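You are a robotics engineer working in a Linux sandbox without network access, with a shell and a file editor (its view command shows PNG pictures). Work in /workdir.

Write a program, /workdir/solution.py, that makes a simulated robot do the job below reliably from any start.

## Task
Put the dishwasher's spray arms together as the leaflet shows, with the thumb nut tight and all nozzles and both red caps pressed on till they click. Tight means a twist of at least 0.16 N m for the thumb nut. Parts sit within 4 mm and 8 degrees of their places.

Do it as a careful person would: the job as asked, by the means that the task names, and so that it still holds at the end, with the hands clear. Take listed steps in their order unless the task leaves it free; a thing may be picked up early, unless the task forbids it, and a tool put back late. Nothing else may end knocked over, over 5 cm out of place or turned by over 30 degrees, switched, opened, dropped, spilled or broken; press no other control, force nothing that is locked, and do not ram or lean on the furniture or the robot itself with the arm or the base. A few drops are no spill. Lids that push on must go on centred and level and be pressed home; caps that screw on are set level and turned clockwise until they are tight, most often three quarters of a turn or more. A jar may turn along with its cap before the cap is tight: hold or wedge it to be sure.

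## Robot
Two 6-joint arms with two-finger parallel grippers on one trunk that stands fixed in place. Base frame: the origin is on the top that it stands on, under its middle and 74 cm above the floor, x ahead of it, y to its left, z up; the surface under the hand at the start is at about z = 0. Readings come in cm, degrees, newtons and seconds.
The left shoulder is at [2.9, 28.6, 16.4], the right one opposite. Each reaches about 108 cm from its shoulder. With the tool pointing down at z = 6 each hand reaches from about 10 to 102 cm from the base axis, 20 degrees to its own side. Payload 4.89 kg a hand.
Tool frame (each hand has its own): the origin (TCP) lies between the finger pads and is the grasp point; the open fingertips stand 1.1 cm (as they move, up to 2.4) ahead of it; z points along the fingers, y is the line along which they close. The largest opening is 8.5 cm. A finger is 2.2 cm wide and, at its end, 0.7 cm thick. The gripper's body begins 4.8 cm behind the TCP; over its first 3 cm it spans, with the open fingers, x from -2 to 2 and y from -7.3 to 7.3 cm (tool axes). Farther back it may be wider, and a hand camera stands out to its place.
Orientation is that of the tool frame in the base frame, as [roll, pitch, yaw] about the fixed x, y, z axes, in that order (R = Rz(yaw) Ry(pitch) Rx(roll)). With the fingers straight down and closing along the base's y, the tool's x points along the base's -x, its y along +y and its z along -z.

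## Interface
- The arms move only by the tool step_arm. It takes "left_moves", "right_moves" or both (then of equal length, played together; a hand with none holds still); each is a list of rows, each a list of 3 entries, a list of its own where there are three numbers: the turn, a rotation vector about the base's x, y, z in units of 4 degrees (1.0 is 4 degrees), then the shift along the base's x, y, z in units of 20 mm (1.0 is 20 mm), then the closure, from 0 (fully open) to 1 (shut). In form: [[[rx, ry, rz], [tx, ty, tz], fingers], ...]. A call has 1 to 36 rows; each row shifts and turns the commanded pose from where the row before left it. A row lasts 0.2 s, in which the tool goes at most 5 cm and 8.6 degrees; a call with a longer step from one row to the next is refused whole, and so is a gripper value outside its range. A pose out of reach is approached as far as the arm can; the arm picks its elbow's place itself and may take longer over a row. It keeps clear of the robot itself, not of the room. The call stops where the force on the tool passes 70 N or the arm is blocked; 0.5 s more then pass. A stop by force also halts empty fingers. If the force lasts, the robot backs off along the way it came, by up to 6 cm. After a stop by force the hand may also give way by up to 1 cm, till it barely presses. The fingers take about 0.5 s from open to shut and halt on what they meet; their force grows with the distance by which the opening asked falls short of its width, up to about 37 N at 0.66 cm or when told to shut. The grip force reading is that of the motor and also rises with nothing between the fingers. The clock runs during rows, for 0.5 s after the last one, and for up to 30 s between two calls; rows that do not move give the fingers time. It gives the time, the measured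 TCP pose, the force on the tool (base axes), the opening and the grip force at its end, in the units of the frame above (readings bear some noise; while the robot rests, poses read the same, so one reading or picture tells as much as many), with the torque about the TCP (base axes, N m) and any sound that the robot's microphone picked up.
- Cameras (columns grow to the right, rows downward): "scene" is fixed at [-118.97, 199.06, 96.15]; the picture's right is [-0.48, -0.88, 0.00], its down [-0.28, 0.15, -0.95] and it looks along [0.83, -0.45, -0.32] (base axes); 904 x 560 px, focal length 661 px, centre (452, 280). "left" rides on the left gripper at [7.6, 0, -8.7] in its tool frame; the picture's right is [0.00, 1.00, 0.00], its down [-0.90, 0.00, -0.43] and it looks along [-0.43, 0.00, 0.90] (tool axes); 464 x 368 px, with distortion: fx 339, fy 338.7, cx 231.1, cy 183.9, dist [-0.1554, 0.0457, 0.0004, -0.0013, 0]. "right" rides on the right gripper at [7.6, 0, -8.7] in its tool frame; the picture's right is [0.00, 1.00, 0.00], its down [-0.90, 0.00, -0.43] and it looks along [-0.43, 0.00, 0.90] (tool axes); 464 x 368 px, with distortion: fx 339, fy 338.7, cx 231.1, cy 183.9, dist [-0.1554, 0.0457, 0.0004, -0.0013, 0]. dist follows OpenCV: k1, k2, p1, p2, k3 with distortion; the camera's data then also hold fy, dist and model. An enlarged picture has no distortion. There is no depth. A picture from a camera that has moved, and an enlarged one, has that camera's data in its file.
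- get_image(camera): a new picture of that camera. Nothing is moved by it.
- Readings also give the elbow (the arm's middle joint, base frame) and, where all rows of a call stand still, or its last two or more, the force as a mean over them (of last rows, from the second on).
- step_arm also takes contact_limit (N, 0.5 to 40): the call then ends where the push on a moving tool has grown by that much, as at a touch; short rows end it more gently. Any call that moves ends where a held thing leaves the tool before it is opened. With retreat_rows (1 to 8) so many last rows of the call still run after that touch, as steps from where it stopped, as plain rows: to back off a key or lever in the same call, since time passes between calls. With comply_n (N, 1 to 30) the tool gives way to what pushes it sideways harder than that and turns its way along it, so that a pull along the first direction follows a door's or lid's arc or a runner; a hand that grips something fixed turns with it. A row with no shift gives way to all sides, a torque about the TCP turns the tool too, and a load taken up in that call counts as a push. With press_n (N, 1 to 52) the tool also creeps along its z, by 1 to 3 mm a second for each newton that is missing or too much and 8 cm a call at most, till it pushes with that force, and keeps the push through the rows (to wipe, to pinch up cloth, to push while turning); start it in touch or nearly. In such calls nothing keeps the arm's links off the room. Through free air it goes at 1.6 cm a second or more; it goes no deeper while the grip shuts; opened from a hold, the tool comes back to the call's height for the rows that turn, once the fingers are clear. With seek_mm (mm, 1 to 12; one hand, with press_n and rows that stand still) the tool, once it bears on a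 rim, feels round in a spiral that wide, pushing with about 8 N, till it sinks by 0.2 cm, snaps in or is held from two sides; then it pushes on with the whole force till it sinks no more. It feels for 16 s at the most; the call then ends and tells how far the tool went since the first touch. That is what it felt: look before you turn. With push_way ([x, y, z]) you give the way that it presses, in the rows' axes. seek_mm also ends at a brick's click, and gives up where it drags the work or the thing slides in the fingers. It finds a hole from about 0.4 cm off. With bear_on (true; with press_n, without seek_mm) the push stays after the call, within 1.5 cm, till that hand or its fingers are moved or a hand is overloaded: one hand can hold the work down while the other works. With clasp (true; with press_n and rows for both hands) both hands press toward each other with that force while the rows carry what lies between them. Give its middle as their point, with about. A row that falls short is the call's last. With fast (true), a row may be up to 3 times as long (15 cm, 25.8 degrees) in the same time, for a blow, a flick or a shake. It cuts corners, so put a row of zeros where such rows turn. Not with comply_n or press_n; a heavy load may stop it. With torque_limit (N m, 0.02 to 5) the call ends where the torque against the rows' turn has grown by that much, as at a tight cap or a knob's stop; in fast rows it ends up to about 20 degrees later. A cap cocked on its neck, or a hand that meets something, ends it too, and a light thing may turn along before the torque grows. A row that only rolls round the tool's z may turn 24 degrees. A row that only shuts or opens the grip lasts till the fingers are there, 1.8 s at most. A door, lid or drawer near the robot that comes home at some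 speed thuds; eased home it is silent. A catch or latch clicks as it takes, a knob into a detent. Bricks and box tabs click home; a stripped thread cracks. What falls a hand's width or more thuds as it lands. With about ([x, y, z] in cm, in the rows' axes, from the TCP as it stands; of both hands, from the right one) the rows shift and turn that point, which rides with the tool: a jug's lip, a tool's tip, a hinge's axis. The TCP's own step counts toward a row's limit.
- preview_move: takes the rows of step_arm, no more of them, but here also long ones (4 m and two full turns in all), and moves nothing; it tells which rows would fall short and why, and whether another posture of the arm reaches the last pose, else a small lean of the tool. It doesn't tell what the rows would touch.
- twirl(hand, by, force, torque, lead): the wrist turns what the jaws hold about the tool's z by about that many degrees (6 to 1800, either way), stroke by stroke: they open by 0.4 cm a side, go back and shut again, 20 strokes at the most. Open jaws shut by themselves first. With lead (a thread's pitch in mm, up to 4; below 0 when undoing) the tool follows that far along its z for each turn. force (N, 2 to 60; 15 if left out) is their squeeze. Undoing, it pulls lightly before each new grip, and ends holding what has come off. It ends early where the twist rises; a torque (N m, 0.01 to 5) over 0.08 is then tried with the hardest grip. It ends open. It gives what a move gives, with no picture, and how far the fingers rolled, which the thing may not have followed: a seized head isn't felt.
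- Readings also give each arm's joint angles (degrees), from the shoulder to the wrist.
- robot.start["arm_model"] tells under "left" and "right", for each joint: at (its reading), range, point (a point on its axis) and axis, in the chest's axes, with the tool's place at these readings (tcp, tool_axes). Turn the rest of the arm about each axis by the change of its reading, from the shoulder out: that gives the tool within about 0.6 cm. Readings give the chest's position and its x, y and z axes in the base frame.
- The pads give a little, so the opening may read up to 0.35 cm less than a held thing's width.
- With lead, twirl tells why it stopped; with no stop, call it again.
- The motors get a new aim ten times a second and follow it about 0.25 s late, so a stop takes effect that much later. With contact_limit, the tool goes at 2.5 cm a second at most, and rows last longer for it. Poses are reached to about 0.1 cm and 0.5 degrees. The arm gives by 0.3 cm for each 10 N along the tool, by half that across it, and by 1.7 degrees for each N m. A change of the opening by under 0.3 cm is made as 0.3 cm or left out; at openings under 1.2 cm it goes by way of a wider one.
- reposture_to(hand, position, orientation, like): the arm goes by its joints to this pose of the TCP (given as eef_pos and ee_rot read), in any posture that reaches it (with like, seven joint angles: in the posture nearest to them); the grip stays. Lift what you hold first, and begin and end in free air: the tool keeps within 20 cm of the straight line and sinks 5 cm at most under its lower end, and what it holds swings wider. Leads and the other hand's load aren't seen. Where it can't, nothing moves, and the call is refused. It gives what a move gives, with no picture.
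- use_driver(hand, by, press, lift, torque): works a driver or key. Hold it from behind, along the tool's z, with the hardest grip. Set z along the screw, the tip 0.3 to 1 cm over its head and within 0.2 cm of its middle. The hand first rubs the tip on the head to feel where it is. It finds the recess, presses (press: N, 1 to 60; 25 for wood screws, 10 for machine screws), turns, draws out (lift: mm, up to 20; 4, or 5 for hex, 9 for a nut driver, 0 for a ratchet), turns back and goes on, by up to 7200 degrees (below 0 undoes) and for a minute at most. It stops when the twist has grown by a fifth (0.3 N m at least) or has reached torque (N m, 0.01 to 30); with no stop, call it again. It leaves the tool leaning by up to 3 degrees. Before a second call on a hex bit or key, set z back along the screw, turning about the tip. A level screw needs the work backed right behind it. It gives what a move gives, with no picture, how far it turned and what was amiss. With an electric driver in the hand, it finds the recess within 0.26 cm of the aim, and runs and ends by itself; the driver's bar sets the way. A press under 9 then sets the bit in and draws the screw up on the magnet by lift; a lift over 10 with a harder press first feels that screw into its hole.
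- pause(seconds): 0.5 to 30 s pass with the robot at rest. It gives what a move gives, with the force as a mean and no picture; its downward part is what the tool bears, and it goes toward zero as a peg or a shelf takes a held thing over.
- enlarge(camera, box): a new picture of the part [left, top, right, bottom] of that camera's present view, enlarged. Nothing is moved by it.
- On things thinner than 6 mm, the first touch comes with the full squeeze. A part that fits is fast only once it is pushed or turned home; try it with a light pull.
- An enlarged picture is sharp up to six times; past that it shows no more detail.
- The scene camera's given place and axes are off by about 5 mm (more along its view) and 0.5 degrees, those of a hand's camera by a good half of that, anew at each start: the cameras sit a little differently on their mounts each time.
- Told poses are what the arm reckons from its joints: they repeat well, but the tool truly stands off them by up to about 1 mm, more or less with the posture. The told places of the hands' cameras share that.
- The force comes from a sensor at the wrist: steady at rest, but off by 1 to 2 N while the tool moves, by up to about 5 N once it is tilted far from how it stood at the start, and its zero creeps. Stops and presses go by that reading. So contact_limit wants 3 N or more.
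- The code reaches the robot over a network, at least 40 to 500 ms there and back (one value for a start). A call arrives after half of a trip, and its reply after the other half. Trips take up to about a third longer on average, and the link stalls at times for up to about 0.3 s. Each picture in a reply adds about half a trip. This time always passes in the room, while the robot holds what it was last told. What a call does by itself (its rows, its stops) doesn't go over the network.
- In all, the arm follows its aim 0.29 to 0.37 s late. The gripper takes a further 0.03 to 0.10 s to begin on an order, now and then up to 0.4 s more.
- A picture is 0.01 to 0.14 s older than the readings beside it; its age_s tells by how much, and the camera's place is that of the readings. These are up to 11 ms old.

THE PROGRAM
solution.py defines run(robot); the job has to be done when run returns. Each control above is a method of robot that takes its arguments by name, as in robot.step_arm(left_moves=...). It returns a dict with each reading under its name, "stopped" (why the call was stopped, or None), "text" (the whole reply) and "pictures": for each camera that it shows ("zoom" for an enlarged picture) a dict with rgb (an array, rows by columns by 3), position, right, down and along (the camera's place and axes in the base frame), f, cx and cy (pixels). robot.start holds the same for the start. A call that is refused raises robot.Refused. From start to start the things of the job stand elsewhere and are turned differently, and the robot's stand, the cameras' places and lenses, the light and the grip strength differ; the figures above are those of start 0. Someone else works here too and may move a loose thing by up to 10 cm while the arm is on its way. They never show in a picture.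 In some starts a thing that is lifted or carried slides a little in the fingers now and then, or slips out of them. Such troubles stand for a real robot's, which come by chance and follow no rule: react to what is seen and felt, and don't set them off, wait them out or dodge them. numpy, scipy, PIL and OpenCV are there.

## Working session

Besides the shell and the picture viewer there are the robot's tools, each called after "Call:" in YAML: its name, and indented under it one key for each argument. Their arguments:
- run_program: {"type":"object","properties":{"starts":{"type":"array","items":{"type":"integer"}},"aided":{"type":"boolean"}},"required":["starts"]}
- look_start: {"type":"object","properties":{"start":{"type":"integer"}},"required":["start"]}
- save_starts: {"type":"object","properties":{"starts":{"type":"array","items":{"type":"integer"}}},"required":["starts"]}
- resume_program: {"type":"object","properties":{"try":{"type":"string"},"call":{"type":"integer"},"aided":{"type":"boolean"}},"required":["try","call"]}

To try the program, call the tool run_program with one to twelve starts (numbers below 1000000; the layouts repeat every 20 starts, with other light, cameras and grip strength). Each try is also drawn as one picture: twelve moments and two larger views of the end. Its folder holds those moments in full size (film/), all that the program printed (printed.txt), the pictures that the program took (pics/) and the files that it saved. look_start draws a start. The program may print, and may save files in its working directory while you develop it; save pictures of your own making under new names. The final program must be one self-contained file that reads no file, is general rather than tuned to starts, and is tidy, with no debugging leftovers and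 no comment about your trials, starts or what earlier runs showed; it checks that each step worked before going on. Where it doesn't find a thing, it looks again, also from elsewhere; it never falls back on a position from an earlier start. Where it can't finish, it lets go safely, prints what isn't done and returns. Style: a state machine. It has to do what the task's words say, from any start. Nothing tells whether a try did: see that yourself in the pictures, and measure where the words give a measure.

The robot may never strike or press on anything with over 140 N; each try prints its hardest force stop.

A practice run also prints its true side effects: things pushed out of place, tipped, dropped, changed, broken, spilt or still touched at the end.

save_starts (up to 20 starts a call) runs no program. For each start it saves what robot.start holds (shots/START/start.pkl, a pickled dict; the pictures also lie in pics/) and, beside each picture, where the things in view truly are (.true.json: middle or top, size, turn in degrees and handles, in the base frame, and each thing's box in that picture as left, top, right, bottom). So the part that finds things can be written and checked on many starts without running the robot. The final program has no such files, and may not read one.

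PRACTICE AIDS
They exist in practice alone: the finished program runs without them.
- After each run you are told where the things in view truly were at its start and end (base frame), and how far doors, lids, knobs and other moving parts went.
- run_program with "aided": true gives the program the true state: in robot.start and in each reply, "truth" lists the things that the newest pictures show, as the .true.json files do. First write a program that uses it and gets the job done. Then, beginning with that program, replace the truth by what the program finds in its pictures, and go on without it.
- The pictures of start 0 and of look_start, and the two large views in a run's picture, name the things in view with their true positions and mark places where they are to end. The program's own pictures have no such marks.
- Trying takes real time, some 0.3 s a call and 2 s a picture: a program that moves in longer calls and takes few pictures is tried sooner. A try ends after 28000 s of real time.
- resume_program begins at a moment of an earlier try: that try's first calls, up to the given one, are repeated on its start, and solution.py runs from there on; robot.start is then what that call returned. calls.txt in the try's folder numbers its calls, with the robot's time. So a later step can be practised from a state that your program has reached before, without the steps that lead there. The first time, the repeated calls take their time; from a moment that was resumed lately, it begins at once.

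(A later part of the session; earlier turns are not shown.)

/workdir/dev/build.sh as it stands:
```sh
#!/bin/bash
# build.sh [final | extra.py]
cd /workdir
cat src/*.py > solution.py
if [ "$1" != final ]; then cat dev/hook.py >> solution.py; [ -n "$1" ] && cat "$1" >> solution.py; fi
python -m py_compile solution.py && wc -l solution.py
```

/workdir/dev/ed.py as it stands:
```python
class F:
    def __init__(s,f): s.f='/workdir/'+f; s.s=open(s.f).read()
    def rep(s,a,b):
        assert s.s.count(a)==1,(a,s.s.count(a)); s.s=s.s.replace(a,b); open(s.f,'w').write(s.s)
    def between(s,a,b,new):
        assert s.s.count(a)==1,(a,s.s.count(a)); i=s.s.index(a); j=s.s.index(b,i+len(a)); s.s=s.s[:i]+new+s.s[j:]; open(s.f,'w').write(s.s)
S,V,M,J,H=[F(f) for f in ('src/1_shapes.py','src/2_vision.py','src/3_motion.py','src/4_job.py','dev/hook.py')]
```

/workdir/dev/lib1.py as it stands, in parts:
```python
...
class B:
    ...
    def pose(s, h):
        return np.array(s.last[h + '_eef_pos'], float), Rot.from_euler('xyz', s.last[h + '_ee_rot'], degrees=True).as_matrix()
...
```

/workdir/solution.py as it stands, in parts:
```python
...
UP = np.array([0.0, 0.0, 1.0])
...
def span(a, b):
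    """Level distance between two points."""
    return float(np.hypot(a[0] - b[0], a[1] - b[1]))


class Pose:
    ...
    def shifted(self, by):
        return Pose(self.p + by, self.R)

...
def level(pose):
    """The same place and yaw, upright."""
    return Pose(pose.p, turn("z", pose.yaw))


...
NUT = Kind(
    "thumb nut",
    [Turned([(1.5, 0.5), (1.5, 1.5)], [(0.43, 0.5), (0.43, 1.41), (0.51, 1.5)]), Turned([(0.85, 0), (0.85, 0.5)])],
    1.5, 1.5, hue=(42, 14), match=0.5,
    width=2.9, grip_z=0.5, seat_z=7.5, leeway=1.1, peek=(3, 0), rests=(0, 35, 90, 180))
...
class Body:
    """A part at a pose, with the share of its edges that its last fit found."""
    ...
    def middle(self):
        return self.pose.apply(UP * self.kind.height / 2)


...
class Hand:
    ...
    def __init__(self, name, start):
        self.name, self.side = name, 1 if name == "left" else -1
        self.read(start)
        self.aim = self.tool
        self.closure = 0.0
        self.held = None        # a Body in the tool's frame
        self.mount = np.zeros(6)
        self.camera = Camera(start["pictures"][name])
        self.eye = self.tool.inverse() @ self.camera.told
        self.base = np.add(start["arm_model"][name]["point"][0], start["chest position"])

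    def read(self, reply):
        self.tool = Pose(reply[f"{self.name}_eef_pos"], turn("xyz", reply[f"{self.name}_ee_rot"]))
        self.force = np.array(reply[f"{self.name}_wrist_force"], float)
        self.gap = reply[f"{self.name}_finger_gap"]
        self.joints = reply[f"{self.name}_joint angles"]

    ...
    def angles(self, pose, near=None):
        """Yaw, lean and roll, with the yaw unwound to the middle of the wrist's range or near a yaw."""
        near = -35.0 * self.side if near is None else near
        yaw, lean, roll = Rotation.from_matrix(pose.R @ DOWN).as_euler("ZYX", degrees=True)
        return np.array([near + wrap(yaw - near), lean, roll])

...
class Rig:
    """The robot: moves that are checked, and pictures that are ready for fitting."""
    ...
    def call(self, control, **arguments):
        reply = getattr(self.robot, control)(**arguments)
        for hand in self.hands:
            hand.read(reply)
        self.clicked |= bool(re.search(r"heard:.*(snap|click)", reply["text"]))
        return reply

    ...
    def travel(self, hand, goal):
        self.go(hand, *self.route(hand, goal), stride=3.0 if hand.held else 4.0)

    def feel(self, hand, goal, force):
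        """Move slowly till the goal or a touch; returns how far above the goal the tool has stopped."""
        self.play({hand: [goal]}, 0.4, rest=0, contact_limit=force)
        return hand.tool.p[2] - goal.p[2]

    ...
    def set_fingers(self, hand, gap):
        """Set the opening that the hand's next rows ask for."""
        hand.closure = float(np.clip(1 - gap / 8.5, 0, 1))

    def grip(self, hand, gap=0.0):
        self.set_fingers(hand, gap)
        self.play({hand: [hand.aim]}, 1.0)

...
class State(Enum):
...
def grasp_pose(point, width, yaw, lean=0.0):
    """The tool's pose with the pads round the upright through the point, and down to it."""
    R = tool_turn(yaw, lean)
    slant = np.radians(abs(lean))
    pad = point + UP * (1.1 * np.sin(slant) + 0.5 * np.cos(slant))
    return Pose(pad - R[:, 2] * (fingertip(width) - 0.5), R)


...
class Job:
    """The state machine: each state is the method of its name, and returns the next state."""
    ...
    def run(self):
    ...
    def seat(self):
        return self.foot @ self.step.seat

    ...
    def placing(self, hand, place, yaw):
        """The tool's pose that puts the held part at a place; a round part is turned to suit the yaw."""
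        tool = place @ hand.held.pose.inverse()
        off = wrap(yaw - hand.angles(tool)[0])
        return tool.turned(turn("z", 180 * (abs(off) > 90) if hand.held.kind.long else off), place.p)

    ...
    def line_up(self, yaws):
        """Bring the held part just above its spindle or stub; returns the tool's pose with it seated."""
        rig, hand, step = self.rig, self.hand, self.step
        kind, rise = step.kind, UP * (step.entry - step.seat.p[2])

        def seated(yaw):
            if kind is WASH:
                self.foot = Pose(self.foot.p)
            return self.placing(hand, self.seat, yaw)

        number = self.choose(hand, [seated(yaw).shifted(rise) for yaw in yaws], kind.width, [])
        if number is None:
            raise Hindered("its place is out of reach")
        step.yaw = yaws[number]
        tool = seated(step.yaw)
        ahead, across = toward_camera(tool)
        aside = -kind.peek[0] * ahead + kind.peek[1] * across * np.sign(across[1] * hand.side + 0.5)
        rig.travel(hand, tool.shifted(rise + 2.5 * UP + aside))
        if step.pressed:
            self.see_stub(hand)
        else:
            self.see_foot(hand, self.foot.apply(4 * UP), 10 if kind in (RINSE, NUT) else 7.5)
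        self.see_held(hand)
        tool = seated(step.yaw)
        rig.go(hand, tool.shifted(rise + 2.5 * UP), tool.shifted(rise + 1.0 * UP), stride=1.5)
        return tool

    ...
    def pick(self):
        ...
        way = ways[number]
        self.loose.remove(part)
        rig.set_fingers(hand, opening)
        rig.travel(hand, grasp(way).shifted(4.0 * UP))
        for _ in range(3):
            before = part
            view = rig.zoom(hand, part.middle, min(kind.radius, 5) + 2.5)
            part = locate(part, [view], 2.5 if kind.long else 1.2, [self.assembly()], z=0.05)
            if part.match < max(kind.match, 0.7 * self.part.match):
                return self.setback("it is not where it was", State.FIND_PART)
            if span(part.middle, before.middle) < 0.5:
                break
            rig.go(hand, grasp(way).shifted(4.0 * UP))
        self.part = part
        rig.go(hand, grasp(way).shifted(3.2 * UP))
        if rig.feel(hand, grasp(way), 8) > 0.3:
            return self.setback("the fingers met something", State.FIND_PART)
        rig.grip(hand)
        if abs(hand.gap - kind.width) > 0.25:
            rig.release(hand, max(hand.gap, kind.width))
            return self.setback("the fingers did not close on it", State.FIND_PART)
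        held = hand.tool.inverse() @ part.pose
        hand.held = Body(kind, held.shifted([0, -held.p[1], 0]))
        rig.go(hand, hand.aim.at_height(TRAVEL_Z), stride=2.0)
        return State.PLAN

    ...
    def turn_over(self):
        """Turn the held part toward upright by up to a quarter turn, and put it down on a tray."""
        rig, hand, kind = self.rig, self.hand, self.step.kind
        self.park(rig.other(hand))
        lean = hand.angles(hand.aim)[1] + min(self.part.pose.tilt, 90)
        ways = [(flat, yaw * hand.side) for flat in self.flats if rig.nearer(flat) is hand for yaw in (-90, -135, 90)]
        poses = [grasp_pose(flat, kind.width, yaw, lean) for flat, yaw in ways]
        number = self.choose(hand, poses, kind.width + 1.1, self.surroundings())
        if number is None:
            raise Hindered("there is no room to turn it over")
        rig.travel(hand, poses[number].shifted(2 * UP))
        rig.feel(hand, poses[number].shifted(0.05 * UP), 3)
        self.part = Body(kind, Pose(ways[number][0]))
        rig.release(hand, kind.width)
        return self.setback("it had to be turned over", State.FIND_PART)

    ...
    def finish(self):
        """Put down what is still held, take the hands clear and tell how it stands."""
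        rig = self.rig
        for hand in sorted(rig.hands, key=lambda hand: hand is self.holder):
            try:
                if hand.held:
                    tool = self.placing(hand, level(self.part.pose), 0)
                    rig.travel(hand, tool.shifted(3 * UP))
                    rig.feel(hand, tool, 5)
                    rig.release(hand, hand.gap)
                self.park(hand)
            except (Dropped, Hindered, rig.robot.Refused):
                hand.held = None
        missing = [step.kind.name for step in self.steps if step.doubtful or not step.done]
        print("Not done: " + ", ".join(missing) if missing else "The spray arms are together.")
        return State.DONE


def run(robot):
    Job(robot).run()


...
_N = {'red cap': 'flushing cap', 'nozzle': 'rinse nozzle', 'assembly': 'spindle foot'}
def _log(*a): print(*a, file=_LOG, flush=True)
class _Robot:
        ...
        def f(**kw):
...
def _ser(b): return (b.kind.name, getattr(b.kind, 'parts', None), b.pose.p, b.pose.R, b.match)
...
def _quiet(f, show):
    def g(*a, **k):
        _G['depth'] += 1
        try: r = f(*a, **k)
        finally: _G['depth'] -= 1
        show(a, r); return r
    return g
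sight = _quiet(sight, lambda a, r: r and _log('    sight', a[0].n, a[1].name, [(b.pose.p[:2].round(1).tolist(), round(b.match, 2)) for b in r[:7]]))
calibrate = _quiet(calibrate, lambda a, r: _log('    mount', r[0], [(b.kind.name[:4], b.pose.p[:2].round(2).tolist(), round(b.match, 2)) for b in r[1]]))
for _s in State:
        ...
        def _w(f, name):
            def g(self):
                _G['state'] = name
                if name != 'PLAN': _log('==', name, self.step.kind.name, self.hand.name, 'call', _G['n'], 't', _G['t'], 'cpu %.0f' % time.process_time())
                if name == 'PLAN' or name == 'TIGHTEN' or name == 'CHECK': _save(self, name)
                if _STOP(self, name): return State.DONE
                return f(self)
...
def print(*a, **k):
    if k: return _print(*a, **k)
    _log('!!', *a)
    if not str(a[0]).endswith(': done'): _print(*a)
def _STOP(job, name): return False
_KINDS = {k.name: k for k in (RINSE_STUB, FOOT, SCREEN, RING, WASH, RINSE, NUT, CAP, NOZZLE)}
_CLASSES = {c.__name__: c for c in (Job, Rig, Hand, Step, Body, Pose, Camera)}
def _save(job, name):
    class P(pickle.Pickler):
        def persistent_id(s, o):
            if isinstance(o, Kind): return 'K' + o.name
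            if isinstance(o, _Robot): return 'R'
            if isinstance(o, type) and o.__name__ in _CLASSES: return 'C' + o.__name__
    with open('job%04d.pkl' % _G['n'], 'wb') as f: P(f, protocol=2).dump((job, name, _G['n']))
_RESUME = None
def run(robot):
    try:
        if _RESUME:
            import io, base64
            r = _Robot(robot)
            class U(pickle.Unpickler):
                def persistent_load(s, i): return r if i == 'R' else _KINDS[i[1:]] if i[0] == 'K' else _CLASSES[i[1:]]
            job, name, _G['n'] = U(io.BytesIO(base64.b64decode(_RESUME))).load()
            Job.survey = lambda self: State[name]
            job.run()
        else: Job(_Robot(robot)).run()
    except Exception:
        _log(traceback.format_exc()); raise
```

View /workdir/runs/018_start83/film.png

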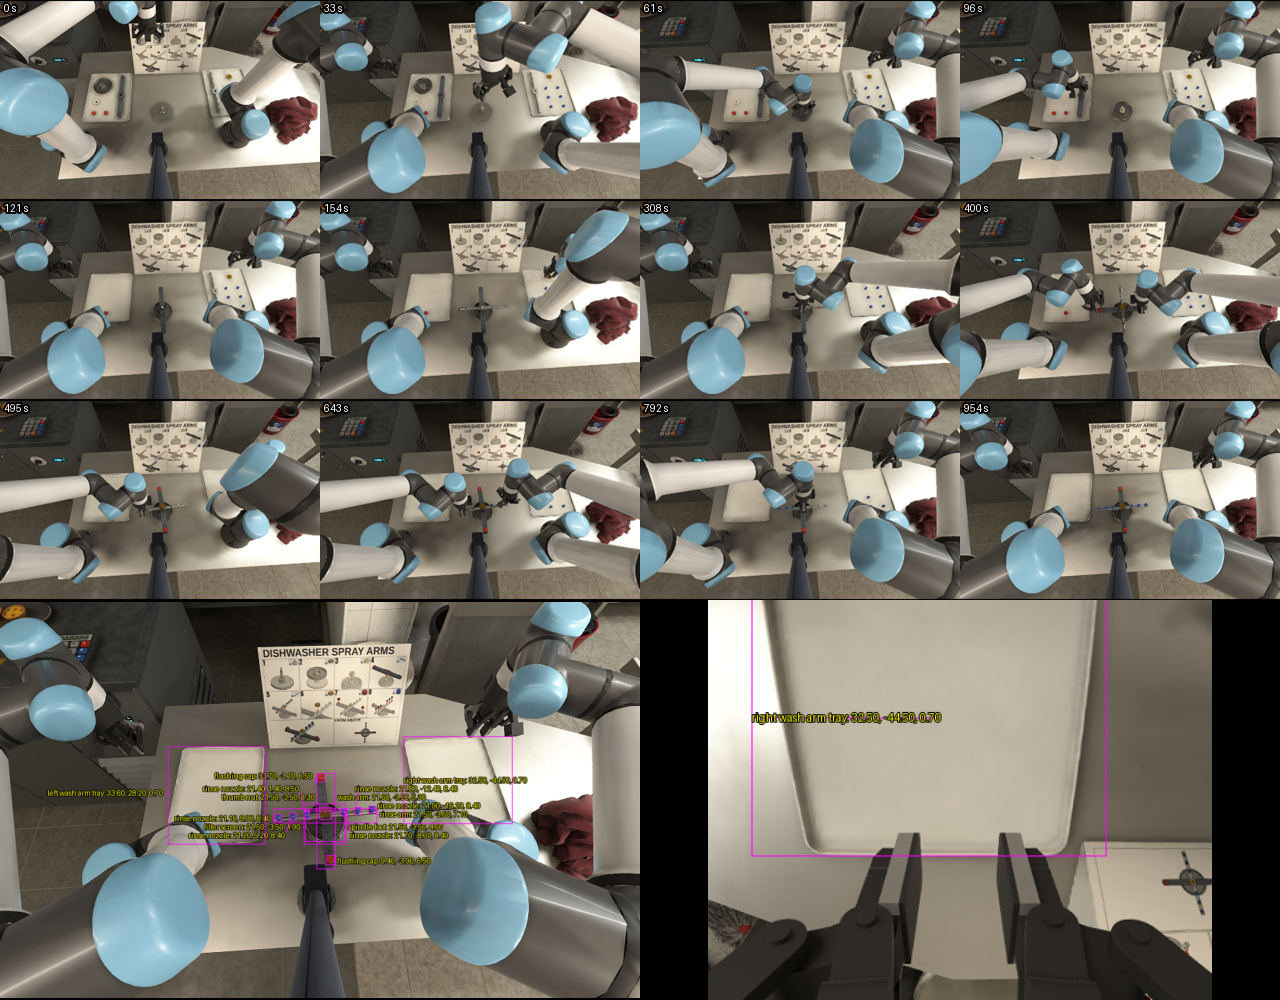

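```bash
cd /workdir && cat > /tmp/e2.py <<'E'
exec(open('/workdir/dev/ed.py').read())
J.rep("if part.match < max(kind.match, 0.7 * self.part.match):","if part.match < kind.match:")
J.rep("for yaw in (-90, -135, 90)]","for yaw in (180, 140, -140)]")
J.rep('''        step.yaw = yaws[number]
        tool = seated(step.yaw)
''','''        tool = seated(yaws[number])
        step.yaw = hand.angles(tool)[0]
''')
J.rep('''        tool = seated(step.yaw)
        rig.go''','''        tool = seated(yaws[number])
        rig.go''')
J.rep('''        hand.held = Body(kind, held.shifted([0, -held.p[1], 0]))
''','''        hand.held, hand.taken_at = Body(kind, held.shifted([0, -held.p[1], 0])), hand.tool
''')
J.rep('''                    tool = self.placing(hand, level(self.part.pose), 0)
                    rig.travel(hand, tool.shifted(3 * UP))
                    rig.feel(hand, tool, 5)
''','''                    rig.travel(hand, hand.taken_at.shifted(3 * UP))
                    rig.feel(hand, hand.taken_at, 5)
''')
M.rep('''        self.mount = np.zeros(6)
''','''        self.taken_at = None    # the tool's pose as it gripped that
        self.mount = np.zeros(6)
''')
H.rep('''        else: Job(_Robot(robot)).run()
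''','''        else:
            job = Job(_Robot(robot)); job.run()
        _AFTER(job)
''')
H.rep('''def _STOP(job, name): return False
''','''def _STOP(job, name): return False
def _AFTER(job): pass
def _rec(f):
    def g(body, views, others):
        _G['depth'] += 1
        try: b = f(body, views, others)
        finally: _G['depth'] -= 1
        ts = [t for t in _G['truth'] if t['name'] == _N.get(b.kind.name, b.kind.name)]
        t = min(ts, key=lambda t: np.linalg.norm(np.array(t['centre']) - b.middle)) if ts else None
        _log('    recognise', [v.n for v in views], b.kind.name, b.middle, 'yaw %.1f tilt %.1f m %.2f' % (b.pose.yaw, b.pose.tilt, b.match), 'err %s tilt %s' % (b.middle - t['centre'], t['tilt']) if t else '')
        _REC.append(dict(views=[v.n for v in views], state='RECOGNISE', before=_ser(body), after=_ser(b), doubt=None, others=[_ser(o) for o in others]))
        pickle.dump(_REC, open('fits.pkl', 'wb'))
        return b
    return g
recognise = _rec(recognise)
''')
H.rep('''calibrate = _quiet(''','''Job.strays = _quiet(Job.strays, lambda a, r: _log('    strays', a[1].n, a[2].name, [(b.middle.round(1).tolist(), round(b.match, 2)) for b in r[:5]], 'TRUE', [(t['centre'], t['tilt']) for t in _G['truth'] if t['name'] == _N.get(a[2].name, a[2].name) and all(span(t['centre'], b.middle) > 0.6 for b in a[0].loose) and not (t['centre'][2] > 6 and t['tilt'] < 5)]))
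calibrate = _quiet(''')
H.rep("if name == 'PLAN' or name == 'TIGHTEN' or name == 'CHECK':","if name in ('PLAN', 'TIGHTEN', 'CHECK', 'FIND_PART'):")
E
python /tmp/e2.py; cat > dev/drop.py <<'E'
import random
_P = {'filter screen': (0.8, 2), 'bearing ring': (0.7, 2), 'wash arm': (0.6, 1), 'rinse arm': (0.6, 1), 'thumb nut': (0.6, 1), 'red cap': (0.5, 2), 'nozzle': (0.35, 3)}
_D = dict(rng=None, at=None, rows=0, held=False, count={})
_call = Rig.call
def _c(self, control, **a):
    if _D['rng'] is None: _D['rng'] = random.Random(str(self.robot.start['pictures']['left']['rgb'].sum()))
    rng = _D['rng']
    hand = next((h for h in self.hands if h.held), None)
    keys = [k for k in a if k.endswith('_moves')]
    if hand is None: _D['held'] = False
    elif control == 'step_arm' and keys == [hand.name + '_moves']:
        name = hand.held.kind.name
        if not _D['held']:
            _D['held'], _D['rows'] = True, 0
            tipped = (hand.tool @ hand.held.pose).tilt > 40
            _D['at'] = rng.randrange(1, 36) if not tipped and rng.random() < _P[name][0] and _D['count'].get(name, 0) < _P[name][1] else None
        rows = a[keys[0]]
        if _D['at'] is not None and _D['rows'] + len(rows) > _D['at']:
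            k = _D['at'] - _D['rows']; _D['at'] = None; _D['count'][name] = _D['count'].get(name, 0) + 1
            opening = float(np.clip(1 - (hand.held.kind.width + 0.5) / 8.5, 0, 1))
            a[keys[0]] = rows[:k] + [[r[0], r[1], opening] for r in (rows[k:] + [[[0, 0, 0], [0, 0, 0], 0]] * 3)[:3]]
            _log('   DROP', name, 'row', _D['rows'] + k)
            _call(self, control, **a)
            reply = _call(self, 'step_arm', **{keys[0]: [[[0, 0, 0], [0, 0, 0], 1.0]] * 2})
            reply['stopped'] = 'the held thing left the tool'
            return reply
        _D['rows'] += len(rows)
    return _call(self, control, **a)
Rig.call = _c
_finish = Job.finish
def _f(self):
    if self.step.pressed and not self.step.done and not self.hand.held:
        print('SKIPPED', self.step.kind.name); self.steps.remove(self.step)
        self.step = self.steps[0]
        return State.PLAN
    return _finish(self)
Job.finish = _f
E
cat > dev/torque.py <<'E'
def _AFTER(job):
    step = next(s for s in job.steps if s.kind is NUT)
    if not step.done: return
    rig, hand = job.rig, job.rig.hands[1]
    job.step = step; job.hand = hand; job.holder = None
    grasp = grasp_pose(np.r_[job.foot.p[:2], step.seat.p[2] + NUT.grip_z], NUT.width, 0)
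    rig.set_fingers(hand, NUT.width + 1.5)
    rig.travel(hand, grasp.shifted(3 * UP)); rig.feel(hand, grasp, 8); rig.grip(hand)
    out = []
    for k in range(14):
        r = rig.call('step_arm', right_moves=[[[0, 0, 0.15], [0, 0, 0], 1.0], [[0, 0, 0], [0, 0, 0], 1.0], [[0, 0, 0], [0, 0, 0], 1.0]])
        out.append('%.2f' % r['right_wrist_torque'][2])
    print('UNDO torque', ' '.join(out))
E
cat dev/drop.py dev/torque.py > /tmp/x.py; dev/build.sh /tmp/x.py; python -m pyflakes solution.py 2>/dev/null | head
```

```text
1732 solution.py
```

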